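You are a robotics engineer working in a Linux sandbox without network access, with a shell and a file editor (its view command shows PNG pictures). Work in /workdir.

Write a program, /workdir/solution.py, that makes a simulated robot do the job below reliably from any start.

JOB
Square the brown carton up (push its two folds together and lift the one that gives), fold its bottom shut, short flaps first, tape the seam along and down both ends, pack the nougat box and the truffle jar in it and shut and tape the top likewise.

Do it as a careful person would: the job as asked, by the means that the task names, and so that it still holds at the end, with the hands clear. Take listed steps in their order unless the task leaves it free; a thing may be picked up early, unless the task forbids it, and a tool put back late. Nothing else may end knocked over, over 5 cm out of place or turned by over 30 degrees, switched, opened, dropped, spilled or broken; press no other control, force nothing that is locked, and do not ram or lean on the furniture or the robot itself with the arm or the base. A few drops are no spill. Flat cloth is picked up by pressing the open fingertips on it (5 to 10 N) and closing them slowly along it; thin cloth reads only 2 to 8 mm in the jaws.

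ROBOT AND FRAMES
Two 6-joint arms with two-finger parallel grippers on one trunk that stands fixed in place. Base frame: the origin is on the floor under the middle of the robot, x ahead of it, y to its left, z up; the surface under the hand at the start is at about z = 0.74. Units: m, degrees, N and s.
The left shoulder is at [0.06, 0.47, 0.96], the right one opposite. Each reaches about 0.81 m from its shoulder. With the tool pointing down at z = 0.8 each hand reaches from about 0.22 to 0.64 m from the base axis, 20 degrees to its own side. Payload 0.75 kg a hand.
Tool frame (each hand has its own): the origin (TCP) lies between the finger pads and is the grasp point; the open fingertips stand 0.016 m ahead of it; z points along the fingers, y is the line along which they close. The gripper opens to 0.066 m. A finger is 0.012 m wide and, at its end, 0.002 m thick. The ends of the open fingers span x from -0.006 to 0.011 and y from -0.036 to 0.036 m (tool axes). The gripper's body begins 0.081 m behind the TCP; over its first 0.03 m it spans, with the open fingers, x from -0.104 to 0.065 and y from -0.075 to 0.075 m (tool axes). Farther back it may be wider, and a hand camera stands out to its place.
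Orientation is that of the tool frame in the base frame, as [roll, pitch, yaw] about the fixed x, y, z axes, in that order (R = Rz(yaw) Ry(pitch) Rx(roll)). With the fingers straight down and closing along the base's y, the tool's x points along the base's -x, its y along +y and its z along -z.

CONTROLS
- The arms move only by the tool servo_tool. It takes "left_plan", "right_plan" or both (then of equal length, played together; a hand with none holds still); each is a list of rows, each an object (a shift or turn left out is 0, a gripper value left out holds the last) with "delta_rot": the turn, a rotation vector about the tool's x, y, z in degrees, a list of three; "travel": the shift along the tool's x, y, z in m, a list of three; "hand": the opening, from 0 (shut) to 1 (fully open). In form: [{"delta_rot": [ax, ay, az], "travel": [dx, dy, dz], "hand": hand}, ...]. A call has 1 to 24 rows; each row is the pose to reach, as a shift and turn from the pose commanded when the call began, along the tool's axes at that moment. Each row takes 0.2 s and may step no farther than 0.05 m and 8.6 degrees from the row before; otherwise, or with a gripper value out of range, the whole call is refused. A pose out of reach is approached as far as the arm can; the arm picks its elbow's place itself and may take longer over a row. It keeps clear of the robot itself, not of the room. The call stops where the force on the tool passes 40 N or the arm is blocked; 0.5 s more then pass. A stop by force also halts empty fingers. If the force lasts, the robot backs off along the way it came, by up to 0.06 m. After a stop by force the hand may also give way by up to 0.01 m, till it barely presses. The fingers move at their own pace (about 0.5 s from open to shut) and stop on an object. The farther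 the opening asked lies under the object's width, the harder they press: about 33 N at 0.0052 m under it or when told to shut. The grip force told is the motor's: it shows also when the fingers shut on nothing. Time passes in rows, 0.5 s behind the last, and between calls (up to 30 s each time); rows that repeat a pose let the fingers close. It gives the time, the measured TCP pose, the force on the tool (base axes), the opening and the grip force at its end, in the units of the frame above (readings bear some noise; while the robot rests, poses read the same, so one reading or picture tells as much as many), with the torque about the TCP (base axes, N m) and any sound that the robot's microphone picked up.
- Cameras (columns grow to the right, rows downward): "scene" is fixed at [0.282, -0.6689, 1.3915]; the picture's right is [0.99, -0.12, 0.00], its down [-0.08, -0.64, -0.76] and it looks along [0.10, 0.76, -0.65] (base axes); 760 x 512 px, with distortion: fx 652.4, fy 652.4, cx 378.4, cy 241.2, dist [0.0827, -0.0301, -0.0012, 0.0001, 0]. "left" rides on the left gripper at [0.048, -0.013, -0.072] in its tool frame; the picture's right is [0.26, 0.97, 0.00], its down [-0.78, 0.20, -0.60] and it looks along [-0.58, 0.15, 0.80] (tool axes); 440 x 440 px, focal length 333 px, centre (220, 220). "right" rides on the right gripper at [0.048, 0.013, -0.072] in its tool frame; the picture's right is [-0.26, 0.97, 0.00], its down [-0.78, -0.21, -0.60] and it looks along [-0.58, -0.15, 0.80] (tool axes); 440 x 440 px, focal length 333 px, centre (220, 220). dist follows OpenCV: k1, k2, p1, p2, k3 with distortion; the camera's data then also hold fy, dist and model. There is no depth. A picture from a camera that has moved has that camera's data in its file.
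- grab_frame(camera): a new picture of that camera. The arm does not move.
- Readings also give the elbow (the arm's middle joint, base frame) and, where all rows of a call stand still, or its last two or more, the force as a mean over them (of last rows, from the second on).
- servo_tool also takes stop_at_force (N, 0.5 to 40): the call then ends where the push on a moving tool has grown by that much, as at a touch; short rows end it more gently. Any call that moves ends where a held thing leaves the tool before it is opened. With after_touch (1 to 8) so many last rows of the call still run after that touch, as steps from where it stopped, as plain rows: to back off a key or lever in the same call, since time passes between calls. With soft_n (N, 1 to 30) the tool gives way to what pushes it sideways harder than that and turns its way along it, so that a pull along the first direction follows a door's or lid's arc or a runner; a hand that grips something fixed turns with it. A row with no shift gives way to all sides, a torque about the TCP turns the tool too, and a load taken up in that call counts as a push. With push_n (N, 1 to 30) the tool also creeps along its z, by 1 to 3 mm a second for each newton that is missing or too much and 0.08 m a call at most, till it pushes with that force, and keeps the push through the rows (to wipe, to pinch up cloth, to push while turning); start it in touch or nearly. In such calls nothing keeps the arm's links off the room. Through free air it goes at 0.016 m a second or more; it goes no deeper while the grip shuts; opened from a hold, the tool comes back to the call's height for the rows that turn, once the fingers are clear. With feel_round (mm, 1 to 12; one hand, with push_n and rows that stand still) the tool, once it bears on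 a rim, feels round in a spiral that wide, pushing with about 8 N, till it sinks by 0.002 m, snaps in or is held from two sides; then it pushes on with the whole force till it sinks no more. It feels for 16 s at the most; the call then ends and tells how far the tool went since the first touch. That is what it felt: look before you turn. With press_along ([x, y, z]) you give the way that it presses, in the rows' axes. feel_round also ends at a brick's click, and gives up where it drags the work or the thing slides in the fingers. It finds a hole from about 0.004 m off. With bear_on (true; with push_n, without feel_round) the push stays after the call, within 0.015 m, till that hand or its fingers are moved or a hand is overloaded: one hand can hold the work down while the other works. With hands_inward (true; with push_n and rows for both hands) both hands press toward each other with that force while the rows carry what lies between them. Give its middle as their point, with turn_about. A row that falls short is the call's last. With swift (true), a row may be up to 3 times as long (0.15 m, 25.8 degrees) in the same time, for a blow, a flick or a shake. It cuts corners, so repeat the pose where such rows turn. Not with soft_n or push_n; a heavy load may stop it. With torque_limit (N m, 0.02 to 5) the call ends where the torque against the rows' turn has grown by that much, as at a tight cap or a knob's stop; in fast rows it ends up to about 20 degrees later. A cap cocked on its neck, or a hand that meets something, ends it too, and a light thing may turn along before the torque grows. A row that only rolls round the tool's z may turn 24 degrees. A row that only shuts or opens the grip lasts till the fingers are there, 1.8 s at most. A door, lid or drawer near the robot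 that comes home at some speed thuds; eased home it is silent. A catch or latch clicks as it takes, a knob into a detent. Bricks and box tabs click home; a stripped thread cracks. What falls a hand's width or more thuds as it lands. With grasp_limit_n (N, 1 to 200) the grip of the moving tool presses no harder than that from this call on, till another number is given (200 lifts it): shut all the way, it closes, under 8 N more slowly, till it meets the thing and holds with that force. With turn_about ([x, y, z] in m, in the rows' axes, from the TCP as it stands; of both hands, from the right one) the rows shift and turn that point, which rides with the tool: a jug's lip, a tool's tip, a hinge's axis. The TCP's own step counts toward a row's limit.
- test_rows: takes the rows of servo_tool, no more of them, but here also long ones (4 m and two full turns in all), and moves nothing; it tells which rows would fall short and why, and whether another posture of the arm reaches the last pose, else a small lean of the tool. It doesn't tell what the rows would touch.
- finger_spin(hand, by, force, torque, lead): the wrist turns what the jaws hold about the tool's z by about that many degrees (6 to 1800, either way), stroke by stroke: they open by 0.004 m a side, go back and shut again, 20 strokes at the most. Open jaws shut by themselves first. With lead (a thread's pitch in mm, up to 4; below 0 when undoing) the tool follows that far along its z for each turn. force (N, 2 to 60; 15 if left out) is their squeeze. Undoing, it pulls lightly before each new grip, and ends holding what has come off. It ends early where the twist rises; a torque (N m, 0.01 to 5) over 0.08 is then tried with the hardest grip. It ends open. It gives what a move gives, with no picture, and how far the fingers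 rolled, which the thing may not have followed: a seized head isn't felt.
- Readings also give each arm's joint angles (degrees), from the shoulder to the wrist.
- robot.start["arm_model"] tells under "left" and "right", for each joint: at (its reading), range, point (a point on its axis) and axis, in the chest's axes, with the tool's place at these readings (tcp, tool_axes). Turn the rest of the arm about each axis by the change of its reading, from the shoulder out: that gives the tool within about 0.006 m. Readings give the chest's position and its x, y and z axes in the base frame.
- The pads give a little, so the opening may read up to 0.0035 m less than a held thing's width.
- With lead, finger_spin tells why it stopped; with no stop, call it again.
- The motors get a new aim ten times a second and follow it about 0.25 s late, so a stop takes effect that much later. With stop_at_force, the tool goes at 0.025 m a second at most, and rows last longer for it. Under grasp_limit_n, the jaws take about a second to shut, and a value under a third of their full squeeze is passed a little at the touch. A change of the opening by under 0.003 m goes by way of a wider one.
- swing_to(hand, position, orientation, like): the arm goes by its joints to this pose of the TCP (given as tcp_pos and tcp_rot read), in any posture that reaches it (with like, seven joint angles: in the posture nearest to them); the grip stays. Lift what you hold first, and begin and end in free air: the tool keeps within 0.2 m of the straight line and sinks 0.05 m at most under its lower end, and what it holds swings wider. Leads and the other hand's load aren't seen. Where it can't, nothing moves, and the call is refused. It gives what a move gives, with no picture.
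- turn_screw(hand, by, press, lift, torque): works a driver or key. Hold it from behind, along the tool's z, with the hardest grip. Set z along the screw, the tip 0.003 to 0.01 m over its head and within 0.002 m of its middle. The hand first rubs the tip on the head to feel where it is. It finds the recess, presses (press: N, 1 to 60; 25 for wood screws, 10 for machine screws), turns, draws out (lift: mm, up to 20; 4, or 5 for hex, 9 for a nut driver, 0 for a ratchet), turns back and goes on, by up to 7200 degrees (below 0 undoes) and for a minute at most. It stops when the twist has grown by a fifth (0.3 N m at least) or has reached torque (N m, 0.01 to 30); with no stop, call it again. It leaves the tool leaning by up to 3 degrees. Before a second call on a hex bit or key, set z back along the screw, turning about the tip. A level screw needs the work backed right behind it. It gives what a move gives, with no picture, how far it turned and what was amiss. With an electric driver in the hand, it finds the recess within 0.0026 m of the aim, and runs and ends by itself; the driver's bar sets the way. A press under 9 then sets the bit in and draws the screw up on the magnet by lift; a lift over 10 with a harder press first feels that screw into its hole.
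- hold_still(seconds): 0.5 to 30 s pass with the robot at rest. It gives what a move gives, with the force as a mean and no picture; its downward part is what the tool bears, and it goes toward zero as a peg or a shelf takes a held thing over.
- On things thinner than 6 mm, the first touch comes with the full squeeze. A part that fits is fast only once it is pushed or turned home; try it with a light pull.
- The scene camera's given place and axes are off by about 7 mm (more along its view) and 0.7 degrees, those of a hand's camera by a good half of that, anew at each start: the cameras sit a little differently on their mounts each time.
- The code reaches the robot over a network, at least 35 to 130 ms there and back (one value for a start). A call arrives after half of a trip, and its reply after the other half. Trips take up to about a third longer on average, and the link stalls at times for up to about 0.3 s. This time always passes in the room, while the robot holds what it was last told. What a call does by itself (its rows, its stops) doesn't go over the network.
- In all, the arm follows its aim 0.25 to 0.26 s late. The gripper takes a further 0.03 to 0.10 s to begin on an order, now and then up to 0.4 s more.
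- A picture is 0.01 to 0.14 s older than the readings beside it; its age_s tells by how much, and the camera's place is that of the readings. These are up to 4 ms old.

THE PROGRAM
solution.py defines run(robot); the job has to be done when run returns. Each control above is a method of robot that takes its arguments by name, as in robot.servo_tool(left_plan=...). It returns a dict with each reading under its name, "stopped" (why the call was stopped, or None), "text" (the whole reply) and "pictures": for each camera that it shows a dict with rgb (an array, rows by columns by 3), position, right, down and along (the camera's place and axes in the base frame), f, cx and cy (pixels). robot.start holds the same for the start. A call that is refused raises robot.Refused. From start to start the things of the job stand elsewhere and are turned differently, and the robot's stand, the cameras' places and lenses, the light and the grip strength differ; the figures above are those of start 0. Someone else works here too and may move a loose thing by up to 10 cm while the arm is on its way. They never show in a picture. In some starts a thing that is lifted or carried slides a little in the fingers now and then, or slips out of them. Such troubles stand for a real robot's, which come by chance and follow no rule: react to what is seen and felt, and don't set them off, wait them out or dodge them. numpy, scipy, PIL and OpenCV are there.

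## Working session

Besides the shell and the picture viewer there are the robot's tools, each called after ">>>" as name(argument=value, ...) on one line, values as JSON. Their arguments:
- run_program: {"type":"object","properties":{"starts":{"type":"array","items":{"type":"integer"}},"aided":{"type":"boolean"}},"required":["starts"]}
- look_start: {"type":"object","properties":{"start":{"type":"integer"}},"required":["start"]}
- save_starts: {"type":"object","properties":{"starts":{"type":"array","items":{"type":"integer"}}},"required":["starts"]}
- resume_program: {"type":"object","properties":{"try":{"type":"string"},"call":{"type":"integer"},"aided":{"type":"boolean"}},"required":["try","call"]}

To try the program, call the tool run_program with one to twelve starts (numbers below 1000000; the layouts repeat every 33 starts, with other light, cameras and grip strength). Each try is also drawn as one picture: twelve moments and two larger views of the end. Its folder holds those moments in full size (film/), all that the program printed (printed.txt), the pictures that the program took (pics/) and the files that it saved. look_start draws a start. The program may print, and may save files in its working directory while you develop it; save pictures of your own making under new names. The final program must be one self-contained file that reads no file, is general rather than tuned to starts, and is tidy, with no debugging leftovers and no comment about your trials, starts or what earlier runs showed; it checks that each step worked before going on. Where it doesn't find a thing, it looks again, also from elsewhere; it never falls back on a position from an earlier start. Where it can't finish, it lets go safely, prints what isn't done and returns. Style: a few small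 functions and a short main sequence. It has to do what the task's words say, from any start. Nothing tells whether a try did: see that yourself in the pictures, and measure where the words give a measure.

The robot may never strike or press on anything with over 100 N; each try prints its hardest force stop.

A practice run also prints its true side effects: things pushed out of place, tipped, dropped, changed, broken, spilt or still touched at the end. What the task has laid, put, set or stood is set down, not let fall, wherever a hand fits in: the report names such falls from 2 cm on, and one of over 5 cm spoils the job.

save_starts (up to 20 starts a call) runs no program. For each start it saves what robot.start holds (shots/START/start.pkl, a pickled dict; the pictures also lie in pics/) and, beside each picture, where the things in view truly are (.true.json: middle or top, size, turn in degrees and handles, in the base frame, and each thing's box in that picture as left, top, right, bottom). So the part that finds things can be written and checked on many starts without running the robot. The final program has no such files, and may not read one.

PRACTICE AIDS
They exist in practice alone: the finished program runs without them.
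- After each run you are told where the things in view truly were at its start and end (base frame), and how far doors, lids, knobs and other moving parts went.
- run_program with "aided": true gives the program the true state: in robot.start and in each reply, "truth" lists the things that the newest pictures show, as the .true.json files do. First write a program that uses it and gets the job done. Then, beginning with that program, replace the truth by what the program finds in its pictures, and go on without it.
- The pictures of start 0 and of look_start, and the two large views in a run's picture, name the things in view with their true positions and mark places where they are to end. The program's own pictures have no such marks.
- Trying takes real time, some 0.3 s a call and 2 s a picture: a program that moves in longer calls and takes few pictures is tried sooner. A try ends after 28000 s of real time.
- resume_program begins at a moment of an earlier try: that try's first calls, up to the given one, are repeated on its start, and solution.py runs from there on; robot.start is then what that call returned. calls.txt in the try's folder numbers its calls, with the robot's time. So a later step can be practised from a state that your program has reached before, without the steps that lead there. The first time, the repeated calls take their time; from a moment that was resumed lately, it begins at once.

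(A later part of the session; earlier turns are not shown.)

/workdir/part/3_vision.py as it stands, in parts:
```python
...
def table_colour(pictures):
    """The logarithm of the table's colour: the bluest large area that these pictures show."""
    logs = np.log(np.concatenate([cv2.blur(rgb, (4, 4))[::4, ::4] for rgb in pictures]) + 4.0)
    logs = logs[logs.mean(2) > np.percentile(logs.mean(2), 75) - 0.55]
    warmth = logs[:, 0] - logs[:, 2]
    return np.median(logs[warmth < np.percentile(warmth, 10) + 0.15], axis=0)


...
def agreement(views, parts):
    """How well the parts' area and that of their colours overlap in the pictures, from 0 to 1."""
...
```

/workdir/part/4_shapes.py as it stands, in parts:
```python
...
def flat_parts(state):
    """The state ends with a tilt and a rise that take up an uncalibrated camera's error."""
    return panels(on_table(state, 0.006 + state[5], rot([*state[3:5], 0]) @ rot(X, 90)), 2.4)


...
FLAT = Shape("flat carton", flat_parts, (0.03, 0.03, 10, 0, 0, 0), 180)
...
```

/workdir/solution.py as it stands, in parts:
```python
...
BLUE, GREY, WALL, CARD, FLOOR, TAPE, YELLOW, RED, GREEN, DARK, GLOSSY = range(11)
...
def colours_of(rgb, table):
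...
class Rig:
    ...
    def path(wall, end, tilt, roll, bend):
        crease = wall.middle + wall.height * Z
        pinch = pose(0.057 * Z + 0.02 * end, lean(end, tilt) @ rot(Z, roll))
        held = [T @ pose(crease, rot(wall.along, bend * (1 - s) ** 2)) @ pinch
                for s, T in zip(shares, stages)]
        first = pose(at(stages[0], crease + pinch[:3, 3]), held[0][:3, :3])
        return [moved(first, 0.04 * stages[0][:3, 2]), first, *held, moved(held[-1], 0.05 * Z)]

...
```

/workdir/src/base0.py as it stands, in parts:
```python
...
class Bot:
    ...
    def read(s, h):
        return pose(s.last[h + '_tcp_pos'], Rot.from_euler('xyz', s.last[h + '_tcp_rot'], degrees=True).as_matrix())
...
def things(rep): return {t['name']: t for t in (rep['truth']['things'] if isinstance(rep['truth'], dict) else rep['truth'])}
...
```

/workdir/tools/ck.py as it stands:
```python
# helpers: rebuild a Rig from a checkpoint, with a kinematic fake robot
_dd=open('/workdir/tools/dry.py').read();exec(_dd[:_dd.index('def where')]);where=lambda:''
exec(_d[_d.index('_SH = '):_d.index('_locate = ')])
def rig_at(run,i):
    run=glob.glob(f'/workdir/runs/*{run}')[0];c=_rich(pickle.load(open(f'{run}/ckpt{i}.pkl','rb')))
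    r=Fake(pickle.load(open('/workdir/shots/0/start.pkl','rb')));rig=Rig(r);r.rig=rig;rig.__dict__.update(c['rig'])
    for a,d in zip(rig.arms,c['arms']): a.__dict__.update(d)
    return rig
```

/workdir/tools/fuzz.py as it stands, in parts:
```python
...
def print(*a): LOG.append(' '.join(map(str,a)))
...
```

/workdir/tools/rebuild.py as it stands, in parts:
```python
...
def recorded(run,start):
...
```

>>> run_program(starts=[135,146,147,148,149,150,151,152,153,154,155,156])

```text
start 135: the program ran to its end; ended at 1562 s after 693 calls; force stops 0; side effects: none; picture: runs/081_start135/film.png
truly, at the start (base frame, m): brown carton middle [0.303, 0.164, 0.742], turned -73.0 degrees; nougat box middle [0.391, 0.363, 0.757], turned -78.0 degrees; brown carton inside top [0.26, 0.151, 0.813], turned -73.0 degrees; truffle jar middle [0.403, -0.203, 0.776], turned 168.0 degrees; brown carton back wall middle [0.345, 0.03, 0.751], turned to 178.0 degrees (shut 90.0, open 0.0); brown carton back bottom flap middle [0.262, 0.005, 0.751], turned to 0.0 degrees (shut 90.0, open 0.0); brown carton back top flap middle [0.427, 0.056, 0.751], turned to 0.0 degrees (shut 90.0, open 0.0); brown carton front bottom flap middle [0.221, 0.138, 0.742], turned to 0.0 degrees (shut 90.0, open 0.0); brown carton front top flap middle [0.385, 0.19, 0.742], turned to 0.0 degrees (shut 90.0, open 0.0); brown carton left wall middle [0.294, 0.193, 0.748], turned to 2.0 degrees (shut 90.0, open 0.0); brown carton left bottom flap middle [0.215, 0.168, 0.748], turned to 0.0 degrees (shut 90.0, open 0.0); brown carton left top flap middle [0.373, 0.217, 0.748], turned to 0.0 degrees (shut 90.0, open 0.0); leaflet middle [0.691, 0.002, 0.873], turned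 -77.0 degrees; red tape gun middle [0.5, -0.335, 0.769], turned 0.0 degrees
truly, at the end (base frame, m): brown carton middle [0.345, -0.095, 0.792], turned 159.0 degrees; red tape gun middle [0.502, -0.339, 0.769], turned -1.0 degrees; brown carton front top flap middle [0.358, -0.062, 0.843], turned to 90.3 degrees (shut 90.0, open 0.0)
truly, parts that move: brown carton back wall turns from 90 (shut) to 0 (open) degrees: 178 at the start, 45 to 178 on the way, 90.6 at the end; brown carton back bottom flap turns from 90 (shut) to 0 (open) degrees: 0 at the start, -11.3 to 90.4 on the way, 90 at the end; brown carton back top flap turns from 90 (shut) to 0 (open) degrees: 0 at the start, -107.4 to 90.4 on the way, 90.3 at the end; brown carton front bottom flap turns from 90 (shut) to 0 (open) degrees: 0 at the start, -0.7 to 90.4 on the way, 90 at the end; brown carton front top flap turns from 90 (shut) to 0 (open) degrees: 0 at the start, -111.7 to 90.4 on the way, 90.3 at the end; brown carton left wall turns from 90 (shut) to 0 (open) degrees: 2 at the start, 2 to 135 on the way, 89.4 at the end; brown carton left bottom flap turns from 90 (shut) to 0 (open) degrees: 0 at the start, 0 to 138.6 on the way, 89.7 at the end; brown carton left top flap turns from 90 (shut) to 0 (open) degrees: 0 at the start, 0 to 140.6 on the way, 90 at the end

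start 146: the program ran to its end; ended at 2309 s after 1045 calls; force stops 0; side effects: none; picture: runs/081_start146/film.png
truly, at the start (base frame, m): brown carton middle [0.455, 0.02, 0.742], turned -90.0 degrees; nougat box middle [0.456, 0.289, 0.757], turned 119.0 degrees; brown carton inside top [0.41, 0.02, 0.813], turned -90.0 degrees; truffle jar middle [0.421, -0.276, 0.776], turned -121.0 degrees; brown carton back bottom flap middle [0.369, -0.12, 0.751], turned to 0.0 degrees (shut 90.0, open 0.0); brown carton back wall middle [0.455, -0.12, 0.751], turned to 178.0 degrees (shut 90.0, open 0.0); brown carton front bottom flap middle [0.369, 0.02, 0.742], turned to 0.0 degrees (shut 90.0, open 0.0); brown carton left bottom flap middle [0.373, 0.05, 0.748], turned to 0.0 degrees (shut 90.0, open 0.0); brown carton back top flap middle [0.541, -0.12, 0.751], turned to 0.0 degrees (shut 90.0, open 0.0); brown carton left wall middle [0.455, 0.05, 0.748], turned to 2.0 degrees (shut 90.0, open 0.0); brown carton front top flap middle [0.541, 0.02, 0.742], turned to 0.0 degrees (shut 90.0, open 0.0); brown carton left top flap middle [0.537, 0.05, 0.748], turned to 0.0 degrees (shut 90.0, open 0.0); red tape gun middle [0.489, -0.416, 0.769], turned 10.0 degrees
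truly, at the end (base frame, m): brown carton middle [0.358, -0.093, 0.792], turned 158.0 degrees; red tape gun middle [0.492, -0.415, 0.769], turned 10.0 degrees; brown carton front top flap middle [0.371, -0.06, 0.843], turned to 90.3 degrees (shut 90.0, open 0.0)
truly, parts that move: brown carton back bottom flap turns from 90 (shut) to 0 (open) degrees: 0 at the start, -12.5 to 90.4 on the way, 90 at the end; brown carton back wall turns from 90 (shut) to 0 (open) degrees: 178 at the start, 45 to 178 on the way, 90.2 at the end; brown carton front bottom flap turns from 90 (shut) to 0 (open) degrees: 0 at the start, -0.8 to 90.4 on the way, 90 at the end; brown carton left bottom flap turns from 90 (shut) to 0 (open) degrees: 0 at the start, 0 to 138.5 on the way, 89.7 at the end; brown carton back top flap turns from 90 (shut) to 0 (open) degrees: 0 at the start, -108.4 to 90.4 on the way, 90.3 at the end; brown carton left wall turns from 90 (shut) to 0 (open) degrees: 2 at the start, 2 to 135 on the way, 89.8 at the end; brown carton front top flap turns from 90 (shut) to 0 (open) degrees: 0 at the start, -111.1 to 90.4 on the way, 90.3 at the end; brown carton left top flap turns from 90 (shut) to 0 (open) degrees: 0 at the start, 0 to 141.1 on the way, 90 at the end
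While finding the things: the views of the flat carton disagree.
While finding the things: the views of the flat carton disagree.
While finding the things: the views of the flat carton disagree.
While spreading the long flaps: a flap does not stay where it was folded.

start 147: the program ran to its end; ended at 1600 s after 696 calls; force stops 0; side effects: none; picture: runs/081_start147/film.png
truly, at the start (base frame, m): brown carton middle [0.497, 0.022, 0.742], turned -114.0 degrees; nougat box middle [0.524, 0.26, 0.757], turned 122.0 degrees; brown carton inside top [0.456, 0.04, 0.813], turned -114.0 degrees; truffle jar middle [0.368, -0.279, 0.776], turned -144.0 degrees; brown carton back bottom flap middle [0.36, -0.07, 0.751], turned to 0.0 degrees (shut 90.0, open 0.0); brown carton back wall middle [0.439, -0.106, 0.751], turned to 178.0 degrees (shut 90.0, open 0.0); brown carton back top flap middle [0.517, -0.141, 0.751], turned to 0.0 degrees (shut 90.0, open 0.0); brown carton front bottom flap middle [0.418, 0.058, 0.742], turned to 0.0 degrees (shut 90.0, open 0.0); brown carton left bottom flap middle [0.434, 0.083, 0.748], turned to 0.0 degrees (shut 90.0, open 0.0); brown carton left wall middle [0.509, 0.049, 0.748], turned to 2.0 degrees (shut 90.0, open 0.0); brown carton front top flap middle [0.575, -0.014, 0.742], turned to 0.0 degrees (shut 90.0, open 0.0); brown carton left top flap middle [0.584, 0.015, 0.748], turned to 0.0 degrees (shut 90.0, open 0.0); red tape gun middle [0.493, -0.416, 0.769], turned 5.0 degrees
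truly, at the end (base frame, m): brown carton middle [0.351, -0.1, 0.792], turned 157.0 degrees; red tape gun middle [0.492, -0.419, 0.769], turned 3.0 degrees; brown carton front top flap middle [0.366, -0.067, 0.843], turned to 90.3 degrees (shut 90.0, open 0.0)
truly, parts that move: brown carton back bottom flap turns from 90 (shut) to 0 (open) degrees: 0 at the start, -11.6 to 90.4 on the way, 90 at the end; brown carton back wall turns from 90 (shut) to 0 (open) degrees: 178 at the start, 45 to 178 on the way, 90.2 at the end; brown carton back top flap turns from 90 (shut) to 0 (open) degrees: 0 at the start, -107.9 to 90.4 on the way, 90.3 at the end; brown carton front bottom flap turns from 90 (shut) to 0 (open) degrees: 0 at the start, -0.7 to 90.4 on the way, 90 at the end; brown carton left bottom flap turns from 90 (shut) to 0 (open) degrees: 0 at the start, 0 to 138.6 on the way, 89.7 at the end; brown carton left wall turns from 90 (shut) to 0 (open) degrees: 2 at the start, 2 to 135 on the way, 89.8 at the end; brown carton front top flap turns from 90 (shut) to 0 (open) degrees: 0 at the start, -112.4 to 90.4 on the way, 90.3 at the end; brown carton left top flap turns from 90 (shut) to 0 (open) degrees: 0 at the start, 0 to 141.1 on the way, 90 at the end

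start 148: the program ran to its end; ended at 1549 s after 690 calls; force stops 0; side effects: none; picture: runs/081_start148/film.png
truly, at the start (base frame, m): brown carton middle [0.434, 0.159, 0.742], turned -95.0 degrees; nougat box middle [0.471, 0.322, 0.757], turned 14.0 degrees; brown carton inside top [0.389, 0.163, 0.813], turned -95.0 degrees; truffle jar middle [0.392, -0.125, 0.776], turned -143.0 degrees; brown carton right bottom flap middle [0.338, -0.004, 0.744], turned to -0.0 degrees (shut 90.0, open 0.0); brown carton back bottom flap middle [0.337, 0.027, 0.751], turned to 0.0 degrees (shut 90.0, open 0.0); brown carton right wall middle [0.421, -0.01, 0.744], turned to 2.0 degrees (shut 90.0, open 0.0); brown carton back wall middle [0.423, 0.02, 0.751], turned to 178.0 degrees (shut 90.0, open 0.0); brown carton left wall middle [0.436, 0.189, 0.748], turned to 2.0 degrees (shut 90.0, open 0.0); brown carton left top flap middle [0.518, 0.183, 0.748], turned to 0.0 degrees (shut 90.0, open 0.0); brown carton left bottom flap middle [0.354, 0.196, 0.748], turned to 0.0 degrees (shut 90.0, open 0.0); brown carton back top flap middle [0.509, 0.013, 0.751], turned to 0.0 degrees (shut 90.0, open 0.0); brown carton front top flap middle [0.52, 0.152, 0.742], turned to 0.0 degrees (shut 90.0, open 0.0); brown carton front bottom flap middle [0.348, 0.166, 0.742], turned to 0.0 degrees (shut 90.0, open 0.0); red tape gun middle [0.463, -0.297, 0.769], turned 23.0 degrees; leaflet middle [0.794, 0.19, 0.873], turned -105.0 degrees
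truly, at the end (base frame, m): brown carton middle [0.353, -0.091, 0.792], turned 156.0 degrees; red tape gun middle [0.465, -0.299, 0.769], turned 22.0 degrees
truly, parts that move: brown carton right bottom flap turns from 90 (shut) to 0 (open) degrees: -0 at the start, -0 to 138.9 on the way, 89.7 at the end; brown carton back bottom flap turns from 90 (shut) to 0 (open) degrees: 0 at the start, -11.4 to 90.4 on the way, 90 at the end; brown carton right wall turns from 90 (shut) to 0 (open) degrees: 2 at the start, 2 to 135 on the way, 89.5 at the end; brown carton back wall turns from 90 (shut) to 0 (open) degrees: 178 at the start, 45 to 178 on the way, 90.5 at the end; brown carton left wall turns from 90 (shut) to 0 (open) degrees: 2 at the start, 2 to 135 on the way, 89.5 at the end; brown carton left top flap turns from 90 (shut) to 0 (open) degrees: 0 at the start, 0 to 141 on the way, 90 at the end; brown carton left bottom flap turns from 90 (shut) to 0 (open) degrees: 0 at the start, 0 to 138.1 on the way, 89.7 at the end; brown carton back top flap turns from 90 (shut) to 0 (open) degrees: 0 at the start, -108.6 to 90.4 on the way, 90.3 at the end

start 149: the program ran to its end; ended at 1663 s after 719 calls; force stops 0; side effects: none; picture: runs/081_start149/film.png
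truly, at the start (base frame, m): brown carton middle [0.442, -0.046, 0.742], turned -63.0 degrees; nougat box middle [0.325, 0.174, 0.757], turned 11.0 degrees; brown carton inside top [0.403, -0.066, 0.813], turned -63.0 degrees; truffle jar middle [0.366, -0.317, 0.776], turned 104.0 degrees; brown carton back bottom flap middle [0.428, -0.21, 0.751], turned to 0.0 degrees (shut 90.0, open 0.0); brown carton left wall middle [0.429, -0.019, 0.748], turned to 2.0 degrees (shut 90.0, open 0.0); brown carton left bottom flap middle [0.355, -0.056, 0.748], turned to 0.0 degrees (shut 90.0, open 0.0); brown carton front bottom flap middle [0.365, -0.085, 0.742], turned to 0.0 degrees (shut 90.0, open 0.0); brown carton back wall middle [0.505, -0.171, 0.751], turned to 178.0 degrees (shut 90.0, open 0.0); brown carton left top flap middle [0.502, 0.018, 0.748], turned to 0.0 degrees (shut 90.0, open 0.0); brown carton front top flap middle [0.519, -0.007, 0.742], turned to 0.0 degrees (shut 90.0, open 0.0); brown carton back top flap middle [0.583, -0.132, 0.751], turned to 0.0 degrees (shut 90.0, open 0.0); red tape gun middle [0.472, -0.488, 0.769], turned 25.0 degrees
truly, at the end (base frame, m): brown carton middle [0.351, -0.096, 0.792], turned 157.0 degrees; red tape gun middle [0.47, -0.487, 0.769], turned 25.0 degrees
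truly, parts that move: brown carton back bottom flap turns from 90 (shut) to 0 (open) degrees: 0 at the start, -13.7 to 90.4 on the way, 90 at the end; brown carton left wall turns from 90 (shut) to 0 (open) degrees: 2 at the start, 2 to 135 on the way, 89.5 at the end; brown carton left bottom flap turns from 90 (shut) to 0 (open) degrees: 0 at the start, 0 to 138.9 on the way, 89.7 at the end; brown carton front bottom flap turns from 90 (shut) to 0 (open) degrees: 0 at the start, -1.5 to 90.4 on the way, 90 at the end; brown carton back wall turns from 90 (shut) to 0 (open) degrees: 178 at the start, 45 to 178 on the way, 90.5 at the end; brown carton left top flap turns from 90 (shut) to 0 (open) degrees: 0 at the start, 0 to 141 on the way, 90 at the end; brown carton front top flap turns from 90 (shut) to 0 (open) degrees: 0 at the start, -113.1 to 90.4 on the way, 90.3 at the end; brown carton back top flap turns from 90 (shut) to 0 (open) degrees: 0 at the start, -108.4 to 90.4 on the way, 90.3 at the end
While moving the nougat box aside: the nougat box is no longer where it was.

start 150: the program ran to its end; ended at 1623 s after 713 calls; force stops 0; side effects: none; picture: runs/081_start150/film.png
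truly, at the start (base frame, m): brown carton middle [0.423, -0.018, 0.742], turned -100.0 degrees; nougat box middle [0.325, 0.279, 0.757], turned 73.0 degrees; brown carton inside top [0.379, -0.01, 0.813], turned -100.0 degrees; truffle jar middle [0.339, -0.288, 0.776], turned 175.0 degrees; brown carton left bottom flap middle [0.347, 0.026, 0.748], turned to 0.0 degrees (shut 90.0, open 0.0); brown carton left wall middle [0.428, 0.012, 0.748], turned to 2.0 degrees (shut 90.0, open 0.0); brown carton front bottom flap middle [0.338, -0.003, 0.742], turned to 0.0 degrees (shut 90.0, open 0.0); brown carton left top flap middle [0.509, -0.002, 0.748], turned to 0.0 degrees (shut 90.0, open 0.0); brown carton front top flap middle [0.508, -0.033, 0.742], turned to 0.0 degrees (shut 90.0, open 0.0); brown carton back wall middle [0.399, -0.155, 0.751], turned to 178.0 degrees (shut 90.0, open 0.0); brown carton back bottom flap middle [0.314, -0.14, 0.751], turned to 0.0 degrees (shut 90.0, open 0.0); brown carton back top flap middle [0.484, -0.171, 0.751], turned to 0.0 degrees (shut 90.0, open 0.0); red tape gun middle [0.559, -0.374, 0.769], turned 17.0 degrees; leaflet middle [0.8, 0.071, 0.873], turned -86.0 degrees
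truly, at the end (base frame, m): brown carton middle [0.343, -0.096, 0.792], turned 158.0 degrees; red tape gun middle [0.558, -0.378, 0.769], turned 17.0 degrees; brown carton front top flap middle [0.357, -0.063, 0.843], turned to 90.3 degrees (shut 90.0, open 0.0)
truly, parts that move: brown carton left bottom flap turns from 90 (shut) to 0 (open) degrees: 0 at the start, 0 to 138.5 on the way, 89.7 at the end; brown carton left wall turns from 90 (shut) to 0 (open) degrees: 2 at the start, 2 to 135 on the way, 89.9 at the end; brown carton front bottom flap turns from 90 (shut) to 0 (open) degrees: 0 at the start, -1.3 to 90.4 on the way, 90 at the end; brown carton left top flap turns from 90 (shut) to 0 (open) degrees: 0 at the start, 0 to 140.7 on the way, 90 at the end; brown carton front top flap turns from 90 (shut) to 0 (open) degrees: 0 at the start, -111.6 to 90.4 on the way, 90.3 at the end; brown carton back wall turns from 90 (shut) to 0 (open) degrees: 178 at the start, 45 to 178 on the way, 90.1 at the end; brown carton back bottom flap turns from 90 (shut) to 0 (open) degrees: 0 at the start, -12.7 to 90.4 on the way, 90 at the end; brown carton back top flap turns from 90 (shut) to 0 (open) degrees: 0 at the start, -105.9 to 90.4 on the way, 90.3 at the end
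While packing the truffle jar: the truffle jar is no longer where it was.

start 151: the program ran to its end; ended at 1531 s after 693 calls; force stops 0; side effects: none; picture: runs/081_start151/film.png
truly, at the start (base frame, m): brown carton middle [0.478, 0.065, 0.742], turned -102.0 degrees; nougat box middle [0.469, 0.273, 0.757], turned -144.0 degrees; brown carton inside top [0.435, 0.074, 0.813], turned -102.0 degrees; truffle jar middle [0.458, -0.254, 0.776], turned 3.0 degrees; brown carton left bottom flap middle [0.404, 0.112, 0.748], turned to 0.0 degrees (shut 90.0, open 0.0); brown carton front bottom flap middle [0.394, 0.083, 0.742], turned to 0.0 degrees (shut 90.0, open 0.0); brown carton left wall middle [0.485, 0.094, 0.748], turned to 2.0 degrees (shut 90.0, open 0.0); brown carton back bottom flap middle [0.365, -0.054, 0.751], turned to 0.0 degrees (shut 90.0, open 0.0); brown carton right bottom flap middle [0.362, -0.084, 0.744], turned to -0.0 degrees (shut 90.0, open 0.0); brown carton right wall middle [0.443, -0.101, 0.744], turned to 2.0 degrees (shut 90.0, open 0.0); brown carton back wall middle [0.449, -0.072, 0.751], turned to 178.0 degrees (shut 90.0, open 0.0); brown carton left top flap middle [0.565, 0.077, 0.748], turned to 0.0 degrees (shut 90.0, open 0.0); brown carton right top flap middle [0.523, -0.119, 0.744], turned to -0.0 degrees (shut 90.0, open 0.0); brown carton back top flap middle [0.533, -0.09, 0.751], turned to 0.0 degrees (shut 90.0, open 0.0); brown carton front top flap middle [0.563, 0.047, 0.742], turned to 0.0 degrees (shut 90.0, open 0.0)
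truly, at the end (base frame, m): brown carton middle [0.36, -0.092, 0.792], turned 158.0 degrees; red tape gun middle [0.537, -0.415, 0.769], turned 18.0 degrees
truly, parts that move: brown carton left bottom flap turns from 90 (shut) to 0 (open) degrees: 0 at the start, 0 to 138.3 on the way, 89.7 at the end; brown carton front bottom flap turns from 90 (shut) to 0 (open) degrees: 0 at the start, -0.3 to 90.4 on the way, 90 at the end; brown carton left wall turns from 90 (shut) to 0 (open) degrees: 2 at the start, 2 to 135 on the way, 89.6 at the end; brown carton back bottom flap turns from 90 (shut) to 0 (open) degrees: 0 at the start, -13 to 90.4 on the way, 90 at the end; brown carton right bottom flap turns from 90 (shut) to 0 (open) degrees: -0 at the start, -0 to 138.8 on the way, 89.7 at the end; brown carton right wall turns from 90 (shut) to 0 (open) degrees: 2 at the start, 2 to 135 on the way, 89.6 at the end; brown carton back wall turns from 90 (shut) to 0 (open) degrees: 178 at the start, 45 to 178 on the way, 90.4 at the end; brown carton left top flap turns from 90 (shut) to 0 (open) degrees: 0 at the start, 0 to 140.4 on the way, 90 at the end

start 152: the program ran to its end; ended at 1564 s after 691 calls; force stops 0; side effects: none; picture: runs/081_start152/film.png
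truly, at the start (base frame, m): nougat box middle [0.548, 0.319, 0.757], turned -113.0 degrees; brown carton inside top [0.318, 0.031, 0.813], turned -71.0 degrees; truffle jar middle [0.497, -0.188, 0.776], turned 98.0 degrees; brown carton back bottom flap middle [0.325, -0.115, 0.751], turned to 0.0 degrees (shut 90.0, open 0.0); brown carton right bottom flap middle [0.339, -0.142, 0.744], turned to -0.0 degrees (shut 90.0, open 0.0); brown carton front bottom flap middle [0.278, 0.017, 0.742], turned to 0.0 degrees (shut 90.0, open 0.0); brown carton back wall middle [0.407, -0.086, 0.751], turned to 178.0 degrees (shut 90.0, open 0.0); brown carton left bottom flap middle [0.272, 0.046, 0.748], turned to 0.0 degrees (shut 90.0, open 0.0); brown carton left wall middle [0.35, 0.074, 0.748], turned to 2.0 degrees (shut 90.0, open 0.0); brown carton back top flap middle [0.488, -0.058, 0.751], turned to 0.0 degrees (shut 90.0, open 0.0); brown carton front top flap middle [0.441, 0.074, 0.742], turned to 0.0 degrees (shut 90.0, open 0.0); brown carton left top flap middle [0.428, 0.101, 0.748], turned to 0.0 degrees (shut 90.0, open 0.0); red tape gun middle [0.447, -0.306, 0.769], turned 4.0 degrees
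truly, at the end (base frame, m): brown carton middle [0.343, -0.096, 0.792], turned 157.0 degrees; red tape gun middle [0.448, -0.308, 0.769], turned 3.0 degrees
truly, parts that move: brown carton back bottom flap turns from 90 (shut) to 0 (open) degrees: 0 at the start, -11.7 to 90.4 on the way, 90 at the end; brown carton right bottom flap turns from 90 (shut) to 0 (open) degrees: -0 at the start, -0 to 138.4 on the way, 89.7 at the end; brown carton front bottom flap turns from 90 (shut) to 0 (open) degrees: 0 at the start, -1.4 to 90.4 on the way, 90 at the end; brown carton back wall turns from 90 (shut) to 0 (open) degrees: 178 at the start, 45 to 178 on the way, 90.6 at the end; brown carton left bottom flap turns from 90 (shut) to 0 (open) degrees: 0 at the start, 0 to 138.3 on the way, 89.7 at the end; brown carton left wall turns from 90 (shut) to 0 (open) degrees: 2 at the start, 2 to 135 on the way, 89.4 at the end; brown carton back top flap turns from 90 (shut) to 0 (open) degrees: 0 at the start, -107.7 to 90.4 on the way, 90.3 at the end; brown carton front top flap turns from 90 (shut) to 0 (open) degrees: 0 at the start, -113.1 to 90.4 on the way, 90.3 at the end

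start 153: the program ran to its end; ended at 1670 s after 720 calls; force stops 0; side effects: none; picture: runs/081_start153/film.png
truly, at the start (base frame, m): brown carton middle [0.344, 0.094, 0.742], turned -94.0 degrees; nougat box middle [0.395, 0.375, 0.757], turned -117.0 degrees; brown carton inside top [0.299, 0.097, 0.813], turned -94.0 degrees; truffle jar middle [0.343, -0.231, 0.776], turned -116.0 degrees; brown carton back bottom flap middle [0.248, -0.04, 0.751], turned to 0.0 degrees (shut 90.0, open 0.0); brown carton back wall middle [0.334, -0.046, 0.751], turned to 178.0 degrees (shut 90.0, open 0.0); brown carton back top flap middle [0.42, -0.052, 0.751], turned to 0.0 degrees (shut 90.0, open 0.0); brown carton front bottom flap middle [0.257, 0.1, 0.742], turned to 0.0 degrees (shut 90.0, open 0.0); brown carton left bottom flap middle [0.263, 0.13, 0.748], turned to 0.0 degrees (shut 90.0, open 0.0); brown carton left wall middle [0.346, 0.124, 0.748], turned to 2.0 degrees (shut 90.0, open 0.0); brown carton front top flap middle [0.43, 0.088, 0.742], turned to 0.0 degrees (shut 90.0, open 0.0); brown carton left top flap middle [0.428, 0.118, 0.748], turned to 0.0 degrees (shut 90.0, open 0.0); white wine bottle middle [0.837, 0.47, 0.89], turned -99.0 degrees
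truly, at the end (base frame, m): brown carton middle [0.347, -0.093, 0.792], turned 156.0 degrees; red tape gun middle [0.42, -0.411, 0.769], turned 23.0 degrees
truly, parts that move: brown carton back bottom flap turns from 90 (shut) to 0 (open) degrees: 0 at the start, -12.6 to 90.4 on the way, 90 at the end; brown carton back wall turns from 90 (shut) to 0 (open) degrees: 178 at the start, 45 to 178 on the way, 90.2 at the end; brown carton back top flap turns from 90 (shut) to 0 (open) degrees: 0 at the start, -106.7 to 90.4 on the way, 90.3 at the end; brown carton front bottom flap turns from 90 (shut) to 0 (open) degrees: 0 at the start, -2 to 90.4 on the way, 90 at the end; brown carton left bottom flap turns from 90 (shut) to 0 (open) degrees: 0 at the start, 0 to 138.5 on the way, 89.7 at the end; brown carton left wall turns from 90 (shut) to 0 (open) degrees: 2 at the start, 2 to 135 on the way, 89.8 at the end; brown carton front top flap turns from 90 (shut) to 0 (open) degrees: 0 at the start, -112 to 90.4 on the way, 90.2 at the end; brown carton left top flap turns from 90 (shut) to 0 (open) degrees: 0 at the start, 0 to 140.2 on the way, 90 at the end
While packing the truffle jar: the truffle jar is no longer where it was.

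start 154: the program ran to its end; ended at 1582 s after 693 calls; force stops 0; side effects: none; picture: runs/081_start154/film.png
truly, at the start (base frame, m): brown carton middle [0.445, 0.116, 0.742], turned -71.0 degrees; nougat box middle [0.411, 0.352, 0.757], turned -63.0 degrees; brown carton inside top [0.403, 0.102, 0.813], turned -71.0 degrees; truffle jar middle [0.352, -0.163, 0.776], turned -125.0 degrees; brown carton back bottom flap middle [0.408, -0.044, 0.751], turned to 0.0 degrees (shut 90.0, open 0.0); brown carton back wall middle [0.49, -0.017, 0.751], turned to 178.0 degrees (shut 90.0, open 0.0); brown carton front bottom flap middle [0.364, 0.088, 0.742], turned to 0.0 degrees (shut 90.0, open 0.0); brown carton left bottom flap middle [0.358, 0.118, 0.748], turned to 0.0 degrees (shut 90.0, open 0.0); red tape gun middle [0.423, -0.293, 0.769], turned 4.0 degrees; brown carton left wall middle [0.436, 0.144, 0.748], turned to 2.0 degrees (shut 90.0, open 0.0); brown carton back top flap middle [0.572, 0.011, 0.751], turned to 0.0 degrees (shut 90.0, open 0.0); brown carton left top flap middle [0.514, 0.171, 0.748], turned to 0.0 degrees (shut 90.0, open 0.0); brown carton front top flap middle [0.527, 0.143, 0.742], turned to 0.0 degrees (shut 90.0, open 0.0)
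truly, at the end (base frame, m): brown carton middle [0.347, -0.094, 0.792], turned 156.0 degrees; red tape gun middle [0.423, -0.294, 0.769], turned 3.0 degrees; brown carton front top flap middle [0.362, -0.061, 0.843], turned to 90.2 degrees (shut 90.0, open 0.0)
truly, parts that move: brown carton back bottom flap turns from 90 (shut) to 0 (open) degrees: 0 at the start, -11.6 to 90.4 on the way, 90 at the end; brown carton back wall turns from 90 (shut) to 0 (open) degrees: 178 at the start, 45 to 178 on the way, 90.3 at the end; brown carton front bottom flap turns from 90 (shut) to 0 (open) degrees: 0 at the start, 0 to 90.4 on the way, 90 at the end; brown carton left bottom flap turns from 90 (shut) to 0 (open) degrees: 0 at the start, 0 to 138.4 on the way, 89.7 at the end; brown carton left wall turns from 90 (shut) to 0 (open) degrees: 2 at the start, 2 to 135 on the way, 89.7 at the end; brown carton back top flap turns from 90 (shut) to 0 (open) degrees: 0 at the start, -108.2 to 90.4 on the way, 90.3 at the end; brown carton left top flap turns from 90 (shut) to 0 (open) degrees: 0 at the start, 0 to 140.6 on the way, 90 at the end; brown carton front top flap turns from 90 (shut) to 0 (open) degrees: 0 at the start, -112.6 to 90.4 on the way, 90.2 at the end

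start 155: the program ran to its end; ended at 1539 s after 692 calls; force stops 0; side effects: none; picture: runs/081_start155/film.png
truly, at the start (base frame, m): brown carton middle [0.446, 0.091, 0.742], turned -86.0 degrees; nougat box middle [0.528, 0.405, 0.757], turned -125.0 degrees; brown carton inside top [0.401, 0.088, 0.813], turned -86.0 degrees; truffle jar middle [0.514, -0.182, 0.776], turned 17.0 degrees; brown carton left bottom flap middle [0.361, 0.116, 0.748], turned to 0.0 degrees (shut 90.0, open 0.0); brown carton left wall middle [0.444, 0.121, 0.748], turned to 2.0 degrees (shut 90.0, open 0.0); brown carton front bottom flap middle [0.359, 0.085, 0.742], turned to 0.0 degrees (shut 90.0, open 0.0); brown carton left top flap middle [0.526, 0.126, 0.748], turned to 0.0 degrees (shut 90.0, open 0.0); brown carton front top flap middle [0.532, 0.096, 0.742], turned to 0.0 degrees (shut 90.0, open 0.0); brown carton back bottom flap middle [0.368, -0.054, 0.751], turned to 0.0 degrees (shut 90.0, open 0.0); brown carton back wall middle [0.454, -0.049, 0.751], turned to 178.0 degrees (shut 90.0, open 0.0); brown carton right bottom flap middle [0.374, -0.084, 0.744], turned to -0.0 degrees (shut 90.0, open 0.0); brown carton back top flap middle [0.54, -0.043, 0.751], turned to 0.0 degrees (shut 90.0, open 0.0)
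truly, at the end (base frame, m): brown carton middle [0.359, -0.097, 0.792], turned 156.0 degrees; red tape gun middle [0.544, -0.325, 0.769], turned -10.0 degrees
truly, parts that move: brown carton left bottom flap turns from 90 (shut) to 0 (open) degrees: 0 at the start, 0 to 138.6 on the way, 89.7 at the end; brown carton left wall turns from 90 (shut) to 0 (open) degrees: 2 at the start, 2 to 135 on the way, 89.4 at the end; brown carton front bottom flap turns from 90 (shut) to 0 (open) degrees: 0 at the start, -1.5 to 90.4 on the way, 90 at the end; brown carton left top flap turns from 90 (shut) to 0 (open) degrees: 0 at the start, 0 to 140.8 on the way, 90 at the end; brown carton front top flap turns from 90 (shut) to 0 (open) degrees: 0 at the start, -111.5 to 90.4 on the way, 90.3 at the end; brown carton back bottom flap turns from 90 (shut) to 0 (open) degrees: 0 at the start, -13.8 to 90.4 on the way, 90.1 at the end; brown carton back wall turns from 90 (shut) to 0 (open) degrees: 178 at the start, 45 to 178 on the way, 90.6 at the end; brown carton right bottom flap turns from 90 (shut) to 0 (open) degrees: -0 at the start, -0 to 138.7 on the way, 89.7 at the end

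start 156: the program ran to its end; ended at 1614 s after 703 calls; force stops 0; side effects: none; picture: runs/081_start156/film.png
truly, at the start (base frame, m): brown carton middle [0.361, 0.145, 0.742], turned -12.0 degrees; nougat box middle [0.394, 0.418, 0.757], turned -79.0 degrees; brown carton inside top [0.352, 0.102, 0.813], turned -12.0 degrees; truffle jar middle [0.371, -0.068, 0.776], turned -92.0 degrees; brown carton front bottom flap middle [0.343, 0.061, 0.742], turned to 0.0 degrees (shut 90.0, open 0.0); brown carton left bottom flap middle [0.314, 0.071, 0.748], turned to 0.0 degrees (shut 90.0, open 0.0); brown carton back bottom flap middle [0.479, 0.031, 0.751], turned to 0.0 degrees (shut 90.0, open 0.0); brown carton left wall middle [0.332, 0.152, 0.748], turned to 2.0 degrees (shut 90.0, open 0.0); brown carton back wall middle [0.498, 0.115, 0.751], turned to 178.0 degrees (shut 90.0, open 0.0); red tape gun middle [0.515, -0.24, 0.769], turned 20.0 degrees; brown carton left top flap middle [0.35, 0.232, 0.748], turned to 0.0 degrees (shut 90.0, open 0.0); brown carton front top flap middle [0.38, 0.23, 0.742], turned to 0.0 degrees (shut 90.0, open 0.0); brown carton back top flap middle [0.517, 0.199, 0.751], turned to 0.0 degrees (shut 90.0, open 0.0); brown carton right top flap middle [0.545, 0.189, 0.744], turned to -0.0 degrees (shut 90.0, open 0.0)
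truly, at the end (base frame, m): brown carton middle [0.355, -0.095, 0.792], turned 158.0 degrees; red tape gun middle [0.519, -0.244, 0.769], turned 19.0 degrees; brown carton front top flap middle [0.368, -0.062, 0.843], turned to 90.3 degrees (shut 90.0, open 0.0)
truly, parts that move: brown carton front bottom flap turns from 90 (shut) to 0 (open) degrees: 0 at the start, -1.2 to 90.4 on the way, 90 at the end; brown carton left bottom flap turns from 90 (shut) to 0 (open) degrees: 0 at the start, 0 to 138.9 on the way, 89.7 at the end; brown carton back bottom flap turns from 90 (shut) to 0 (open) degrees: 0 at the start, -12.6 to 90.4 on the way, 90 at the end; brown carton left wall turns from 90 (shut) to 0 (open) degrees: 2 at the start, 2 to 135 on the way, 89.8 at the end; brown carton back wall turns from 90 (shut) to 0 (open) degrees: 178 at the start, 45 to 178 on the way, 90.2 at the end; brown carton left top flap turns from 90 (shut) to 0 (open) degrees: 0 at the start, 0 to 140.7 on the way, 90 at the end; brown carton front top flap turns from 90 (shut) to 0 (open) degrees: 0 at the start, -112.5 to 90.4 on the way, 90.3 at the end; brown carton back top flap turns from 90 (shut) to 0 (open) degrees: 0 at the start, -103.8 to 90.4 on the way, 90.3 at the end
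```

>>> save_starts(starts=[146])

```text
shots/146: start.pkl, pics/000_scene.true.json, pics/000_right.true.json, pics/000_left.true.json
```

```bash
cd /workdir && cat > /tmp/t146.py <<'E'
import sys;sys.argv=sys.argv[:1]
exec(open('/workdir/tools/rebuild.py').read())
pal=np.array([[200,120,60],[150,150,150],[180,210,220],[60,110,160],[80,90,170],[0,140,255],[80,230,240],[0,0,230],[0,200,0],[0,0,0],[255,0,255]],np.uint8)
_adj=adjust;out=[]
def adjust(rig,views,states):
    _adj(rig,views,states);sc=np.array([agreement([v],flat_parts(rig.things[FLAT])) for v in views])
    print(len(views),sc.round(2),rig.things[FLAT][:3].round(3),[a.offsets.round(1) for a in rig.arms],[a.table_colour.round(2) for a in rig.arms])
    for i in np.argsort(sc)[:2]: v=views[i];out.append(np.vstack([np.uint8(v.rgb[:,:,::-1]),pal[v.colours]]))
_sv=survey
def survey(rig):
    for _ in range(6):
        try: return _sv(rig)
        except Trouble as e: print(e)
rig,view=recorded('081_start146',146)
cv2.imwrite('/workdir/view/a.jpg',cv2.resize(np.hstack(out),None,fx=.54,fy=.54,interpolation=cv2.INTER_AREA))
E
OMP_NUM_THREADS=1 python3 /tmp/t146.py
```

```text
23 [0.98 0.99 0.99 0.97 0.91 0.99 0.99 0.91 0.99 0.99 0.97 0.99 0.99 0.99 0.99 0.99 0.99 0.99 0.99 0.99 0.99 0.99 0.99] [  0.449  -0.052 -90.3  ] [array([-0.8,  0.6, -0.6,  1.1,  0.9,  0.6]), array([ 0. ,  0.4, -0.3, -0.7,  2.5, -2. ])] [array([5.2 , 5.35, 5.45]), array([5.09, 5.21, 5.3 ])]
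the views of the flat carton disagree
22 [0.91 0.99 0.99 0.94 0.99 0.97 0.99 0.99 0.97 0.99 0.99 0.99 0.99 0.99 0.99 0.99 0.99 0.99 0.99 0.99 0.99 0.98] [  0.449  -0.052 -90.588] [array([-0.8,  0.6, -0.6,  1.2,  1. ,  0.8]), array([ 0. ,  0.4, -0.3, -0.7,  2.5, -1.7])] [array([5.2 , 5.35, 5.45]), array([5.09, 5.21, 5.3 ])]
the views of the flat carton disagree
23 [0.98 0.99 0.99 0.98 0.99 0.99 0.99 0.98 0.99 0.96 0.92 0.99 0.99 0.93 0.99 0.99 0.99 0.98 0.99 0.99 0.99 0.99 0.99] [  0.448  -0.051 -90.257] [array([-0.8,  0.4, -0.3,  1.1,  0.9,  0.6]), array([ 0.1,  0.4, -0.3, -0.7,  2.5, -2. ])] [array([5.2 , 5.35, 5.45]), array([5.09, 5.21, 5.3 ])]
the views of the flat carton disagree
23 [0.93 0.97 0.99 0.99 0.99 0.96 0.98 0.98 0.99 0.97 0.99 0.99 0.99 0.98 0.99 0.99 0.99 0.99 0.99 0.99 0.99 0.99 0.99] [  0.449  -0.051 -90.412] [array([-0.7,  0.4, -0.3,  1.1,  0.8,  0.8]), array([ 0.1,  0.5, -0.4, -0.7,  2.5, -1.8])] [array([5.2 , 5.35, 5.45]), array([5.09, 5.21, 5.3 ])]
```

View /workdir/view/a.jpg

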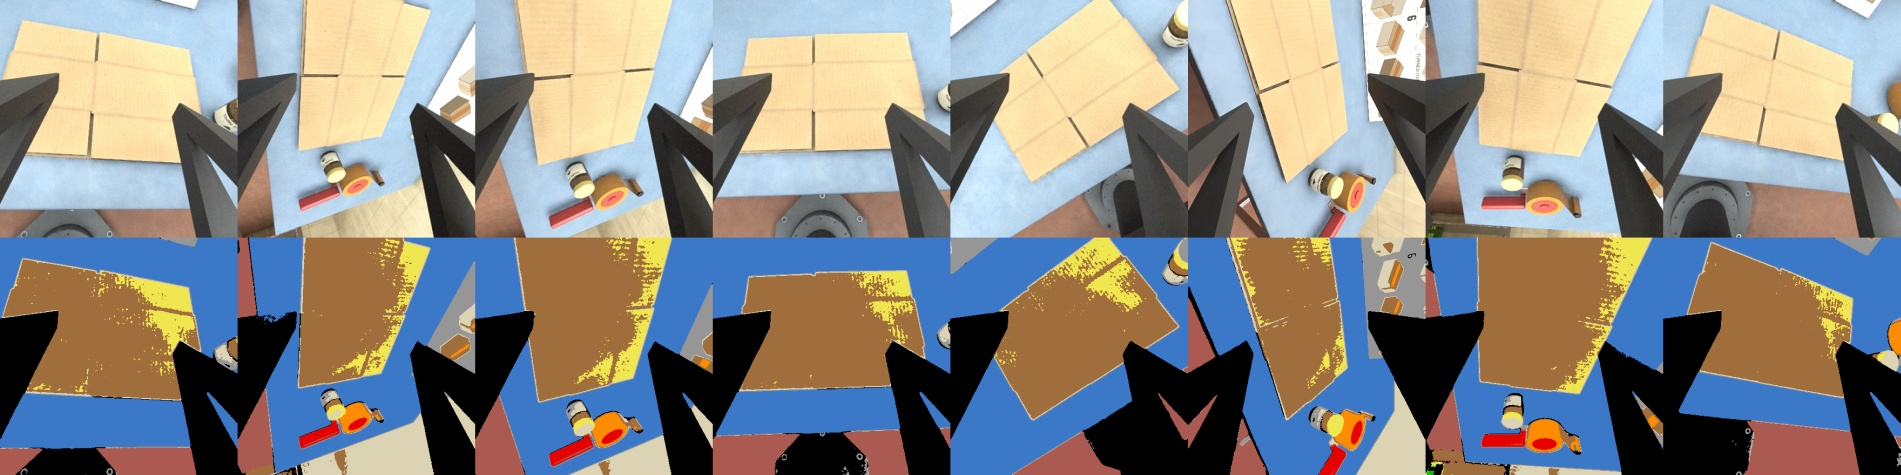

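```bash
cd /workdir && ls shots | wc -l && cat > tools/expo.py <<'E'
import sys,glob,re,os;exec(open('/workdir/solution.py').read())
rows={}
for d in glob.glob('/workdir/shots/*')+glob.glob('/workdir/runs/07[0129]*')+glob.glob('/workdir/runs/08*'):
    s=int(re.findall(r'\d+',d)[-1])
    for c in('left','right'):
        f=f'{d}/pics/000_{c}.png'
        if (s,c) in rows or not os.path.exists(f): continue
        rgb=cv2.imread(f)[:,:,::-1].copy();t=table_colour([rgb]);fl=np.float32(rgb);col=colours_of(fl,t)
        m=cv2.erode(np.uint8(col==BLUE),np.ones((9,9)))>0
        noise=np.median(np.abs(fl-cv2.GaussianBlur(fl,(0,0),1.5))[m])/np.exp(t[1]) if m.any() else 0
        rows[s,c]=np.r_[np.exp(t)-4,noise*100]
ks=list(rows);A=np.array([rows[k] for k in ks]);print(len(ks)//2,'starts')
def show(name,v,n=7):
    o=np.argsort(v);print(name,'low',[(ks[i][0],ks[i][1][0],round(float(v[i]),2)) for i in o[:n]]);print(name,'high',[(ks[i][0],ks[i][1][0],round(float(v[i]),2)) for i in o[-n:]],'median',np.median(v).round(2))
show('red',A[:,0].round());show('b/r',A[:,2]/A[:,0],4);show('noise',A[:,3],4)
E
OMP_NUM_THREADS=1 python3 tools/expo.py; python3 - <<'E'
import cv2,numpy as np,glob
exec(open('/workdir/solution.py').read())
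for run in('081_start146','081_start147','081_start148','079_start142','079_start139'):
  for c in('left','right'):
    fs=sorted(glob.glob(f'/workdir/runs/{run}/pics/[01]??_{c}.png'))[:14];ims=[cv2.imread(f)[:,:,::-1].copy() for f in fs];t=table_colour(ims[:2])
    o={CARD:[],YELLOW:[]}
    for im in ims[1:]:
        col=colours_of(np.float32(im),t)
        for k in o: o[k].append(im[cv2.erode(np.uint8(col==k),np.ones((7,7)))>0])
    print(run,c,(np.exp(t)-4).round(),*[(np.median(np.vstack(v),0),np.percentile(np.log(np.vstack(v)[:,1]+4.)-t[1],[5,50,99]).round(2)) for v in o.values() if len(np.vstack(v))])
E
```

```text
40
93 starts
red low [(105, 'r', 80.0), (135, 'r', 88.0), (9, 'r', 96.0), (7, 'r', 96.0), (136, 'r', 97.0), (116, 'l', 97.0), (18, 'l', 97.0)]
red high [(149, 'l', 151.0), (104, 'l', 152.0), (115, 'r', 159.0), (146, 'r', 159.0), (142, 'l', 163.0), (152, 'l', 165.0), (146, 'l', 174.0)] median 121.0
b/r low [(154, 'r', 0.95), (8, 'r', 1.07), (103, 'r', 1.11), (100, 'l', 1.12)]
b/r high [(150, 'r', 1.51), (30, 'r', 1.51), (133, 'l', 1.51), (4, 'l', 1.61)] median 1.31
noise low [(142, 'l', 0.25), (15, 'l', 0.26), (5, 'l', 0.27), (155, 'l', 0.28)]
noise high [(141, 'r', 1.18), (138, 'l', 1.19), (105, 'r', 1.25), (118, 'r', 1.28)] median 0.57
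081_start146 left [178. 206. 229.] (array([246., 214., 160.]), array([-0.09,  0.04,  0.13])) (array([255., 239., 180.]), array([-0.14,  0.15,  0.21]))
081_start146 right [158. 179. 197.] (array([230., 195., 144.]), array([-0.03,  0.08,  0.18])) (array([253., 241., 164.]), array([-0.3 ,  0.29,  0.35]))
081_start147 left [139. 158. 176.] (array([189., 158., 116.]), array([-0.17,  0.  ,  0.12])) (array([238., 219., 142.]), array([-0.2 ,  0.32,  0.39]))
081_start147 right [122. 133. 148.] (array([173., 138., 101.]), array([-0.09,  0.04,  0.14])) (array([197., 176., 118.]), array([-0.23,  0.27,  0.43]))
081_start148 left [118. 137. 157.] (array([171., 144., 108.]), array([-0.14,  0.05,  0.19])) (array([215., 198., 132.]), array([-0.16,  0.36,  0.52]))
081_start148 right [114. 131. 150.] (array([163., 136., 102.]), array([-0.07,  0.04,  0.16])) (array([215., 197., 128.]), array([0.  , 0.4 , 0.51]))
079_start142 left [163. 186. 208.] (array([223., 186., 138.]), array([-0.24,  0.  ,  0.12])) (array([254., 232., 140.]), array([-0.15,  0.22,  0.31]))
079_start142 right [108. 129. 146.] (array([143., 123.,  91.]), array([-0.21, -0.05,  0.12])) (array([176., 164., 102.]), array([-0.15,  0.23,  0.35]))
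079_start139 left [109. 130. 151.] (array([160., 137., 104.]), array([-0.1 ,  0.05,  0.18])) (array([200., 186., 122.]), array([-0.21,  0.35,  0.45]))
079_start139 right [121. 135. 152.] (array([171., 139., 103.]), array([-0.07,  0.03,  0.18])) (array([217., 193., 124.]), array([-0.18,  0.35,  0.55]))
```

```bash
cd /workdir && grep -n hold_still runs/081_start146/calls.txt | cut -c1-60 | tr '\n' ';'; echo; ls runs/081_start146/pics/*.png | xargs -n1 basename | sort -n | awk -F_ '$1>780 && $1<900' | tr '\n' ' '
```

```text
6:6 14.5 s hold_still;9:9 19.7 s hold_still;12:12 23.0 s hold_still;15:15 26.4 s hold_still;18:18 29.9 s hold_still;21:21 34.0 s hold_still;24:24 37.8 s hold_still;27:27 41.7 s hold_still;31:31 49.6 s hold_still;35:35 59.5 s hold_still;38:38 63.2 s hold_still;41:41 68.2 s hold_still;45:45 76.2 s hold_still;51:51 94.0 s hold_still;54:54 98.2 s hold_still;57:57 101.8 s hold_still;60:60 106.4 s hold_still;63:63 112.2 s hold_still;66:66 116.3 s hold_still;69:69 120.5 s hold_still;72:72 124.0 s hold_still;76:76 135.4 s hold_still;79:79 139.9 s hold_still;82:82 143.8 s hold_still;85:85 148.1 s hold_still;88:88 151.9 s hold_still;105:105 187.3 s hold_still;108:108 194.1 s hold_still;111:111 198.0 s hold_still;114:114 202.0 s hold_still;117:117 205.8 s hold_still;120:120 209.6 s hold_still;123:123 213.5 s hold_still;126:126 218.7 s hold_still;129:129 228.5 s hold_still;132:132 231.7 s hold_still;135:135 238.0 s hold_still;138:138 247.4 s hold_still;141:141 251.6 s hold_still;147:147 266.7 s hold_still;150:150 271.7 s hold_still;153:153 274.9 s hold_still;156:156 278.6 s hold_still;159:159 284.5 s hold_still;162:162 290.1 s hold_still;166:166 298.2 s hold_still;169:169 302.7 s hold_still;174:174 317.1 s hold_still;177:177 322.9 s hold_still;180:180 326.3 s hold_still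;183:183 330.7 s hold_still;186:186 336.9 s hold_still;204:204 376.6 s hold_still;207:207 384.0 s hold_still;210:210 388.3 s hold_still;214:214 398.7 s hold_still;217:217 402.7 s hold_still;220:220 406.0 s hold_still;223:223 410.1 s hold_still;226:226 415.6 s hold_still;230:230 423.6 s hold_still;233:233 432.2 s hold_still;236:236 437.4 s hold_still;241:241 453.9 s hold_still;244:244 457.4 s hold_still;251:251 480.4 s hold_still;254:254 485.5 s hold_still;258:258 494.2 s hold_still;261:261 499.8 s hold_still;266:266 516.8 s hold_still;269:269 521.0 s hold_still;272:272 525.9 s hold_still;275:275 529.6 s hold_still;278:278 533.9 s hold_still;281:281 537.5 s hold_still;284:284 543.8 s hold_still;287:287 547.4 s hold_still;290:290 551.8 s hold_still;307:307 584.0 s hold_still;310:310 592.9 s hold_still;313:313 596.7 s hold_still;316:316 599.8 s hold_still;319:319 604.4 s hold_still;322:322 608.6 s hold_still;326:326 621.0 s hold_still;329:329 624.1 s hold_still;332:332 627.9 s hold_still;335:335 635.9 s hold_still;338:338 640.6 s hold_still;341:341 646.3 s hold_still;344:344 651.7 s hold_still;350:350 668.8 s hold_still;353:353 672.3 s hold_still;356:356 676.3 s hold_still;359:359 682.8 s hold_still;362:362 686.6 s hold_still;365:365 690.0 s hold_still;369:369 699.6 s hold_still;372:372 703.3 s hold_still;375:375 707.8 s hold_still;378:378 712.3 s hold_still;381:381 716.4 s hold_still;384:384 723.4 s hold_still;387:387 728.2 s hold_still;394:394 745.8 s hold_still;399:399 751.6 s hold_still;404:404 758.5 s hold_still;409:409 764.0 s hold_still;414:414 800.8 s hold_still;418:418 809.3 s hold_still;428:428 826.5 s hold_still;432:432 831.9 s hold_still;436:436 844.2 s hold_still;443:443 871.3 s hold_still;447:447 877.7 s hold_still;458:458 898.7 s hold_still;462:462 905.0 s hold_still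;468:468 919.5 s hold_still;479:479 939.8 s hold_still;484:484 950.4 s hold_still;489:489 960.2 s hold_still;499:499 981.1 s hold_still;505:505 990.4 s hold_still;510:510 1001.6 s hold_still;522:522 1032.3 s hold_still;530:530 1053.7 s hold_still;536:536 1058.8 s hold_still;540:540 1066.2 s hold_still;551:551 1085.8 s hold_still;557:557 1097.4 s hold_still;562:562 1111.0 s hold_still;575:575 1137.2 s hold_still;582:582 1148.4 s hold_still;588:588 1160.3 s hold_still;592:592 1172.1 s hold_still;603:603 1189.3 s hold_still;609:609 1202.0 s hold_still;614:614 1219.7 s hold_still;626:626 1240.2 s hold_still;633:633 1254.8 s hold_still;639:639 1267.0 s hold_still;644:644 1281.4 s hold_still;649:649 1290.0 s hold_still;654:654 1297.4 s hold_still;660:660 1314.0 s hold_still;670:670 1326.6 s hold_still;688:688 1392.2 s hold_still;698:698 1414.6 s hold_still;701:701 1423.1 s hold_still;706:706 1431.3 s hold_still;711:711 1444.3 s hold_still;718:718 1462.6 s hold_still;726:726 1492.0 s hold_still;746:746 1535.0 s hold_still;752:752 1547.1 s hold_still;758:758 1565.0 s hold_still;765:765 1578.1 s hold_still;773:773 1594.6 s hold_still;787:787 1639.3 s hold_still;793:793 1658.0 s hold_still;800:800 1671.1 s hold_still;808:808 1687.4 s hold_still;814:814 1700.1 s hold_still;819:819 1720.4 s hold_still;824:824 1729.1 s hold_still;837:837 1759.0 s hold_still;843:843 1774.8 s hold_still;848:848 1802.9 s hold_still;853:853 1816.1 s hold_still;857:857 1821.0 s hold_still;873:873 1862.6 s hold_still;879:879 1877.9 s hold_still;885:885 1893.6 s hold_still;891:891 1923.7 s hold_still;904:904 1949.8 s hold_still;911:911 1965.0 s hold_still;917:917 1988.2 s hold_still;923:923 2019.1 s hold_still;935:935 2040.6 s hold_still;942:942 2056.9 s hold_still;948:948 2068.1 s hold_still;953:953 2081.3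 s hold_still;958:958 2089.9 s hold_still;963:963 2097.4 s hold_still;970:970 2116.7 s hold_still;980:980 2129.3 s hold_still;999:999 2197.7 s hold_still;1009:1009 2220.6 s hold_still;1012:1012 2243.0 s hold_still;1016:1016 2247.8 s hold_still;1021:1021 2262.2 s hold_still;1028:1028 2277.1 s hold_still;1033:1033 2286.5 s hold_still;1042:1042 2301.8 s hold_still;
787_left.png 788_right.png 808_left.png 809_right.png 814_left.png 815_right.png 820_left.png 821_right.png 836_left.png 837_right.png 850_left.png 851_right.png 856_left.png 857_right.png 872_left.png 873_right.png 878_left.png 879_right.png 883_left.png 888_left.png 
```

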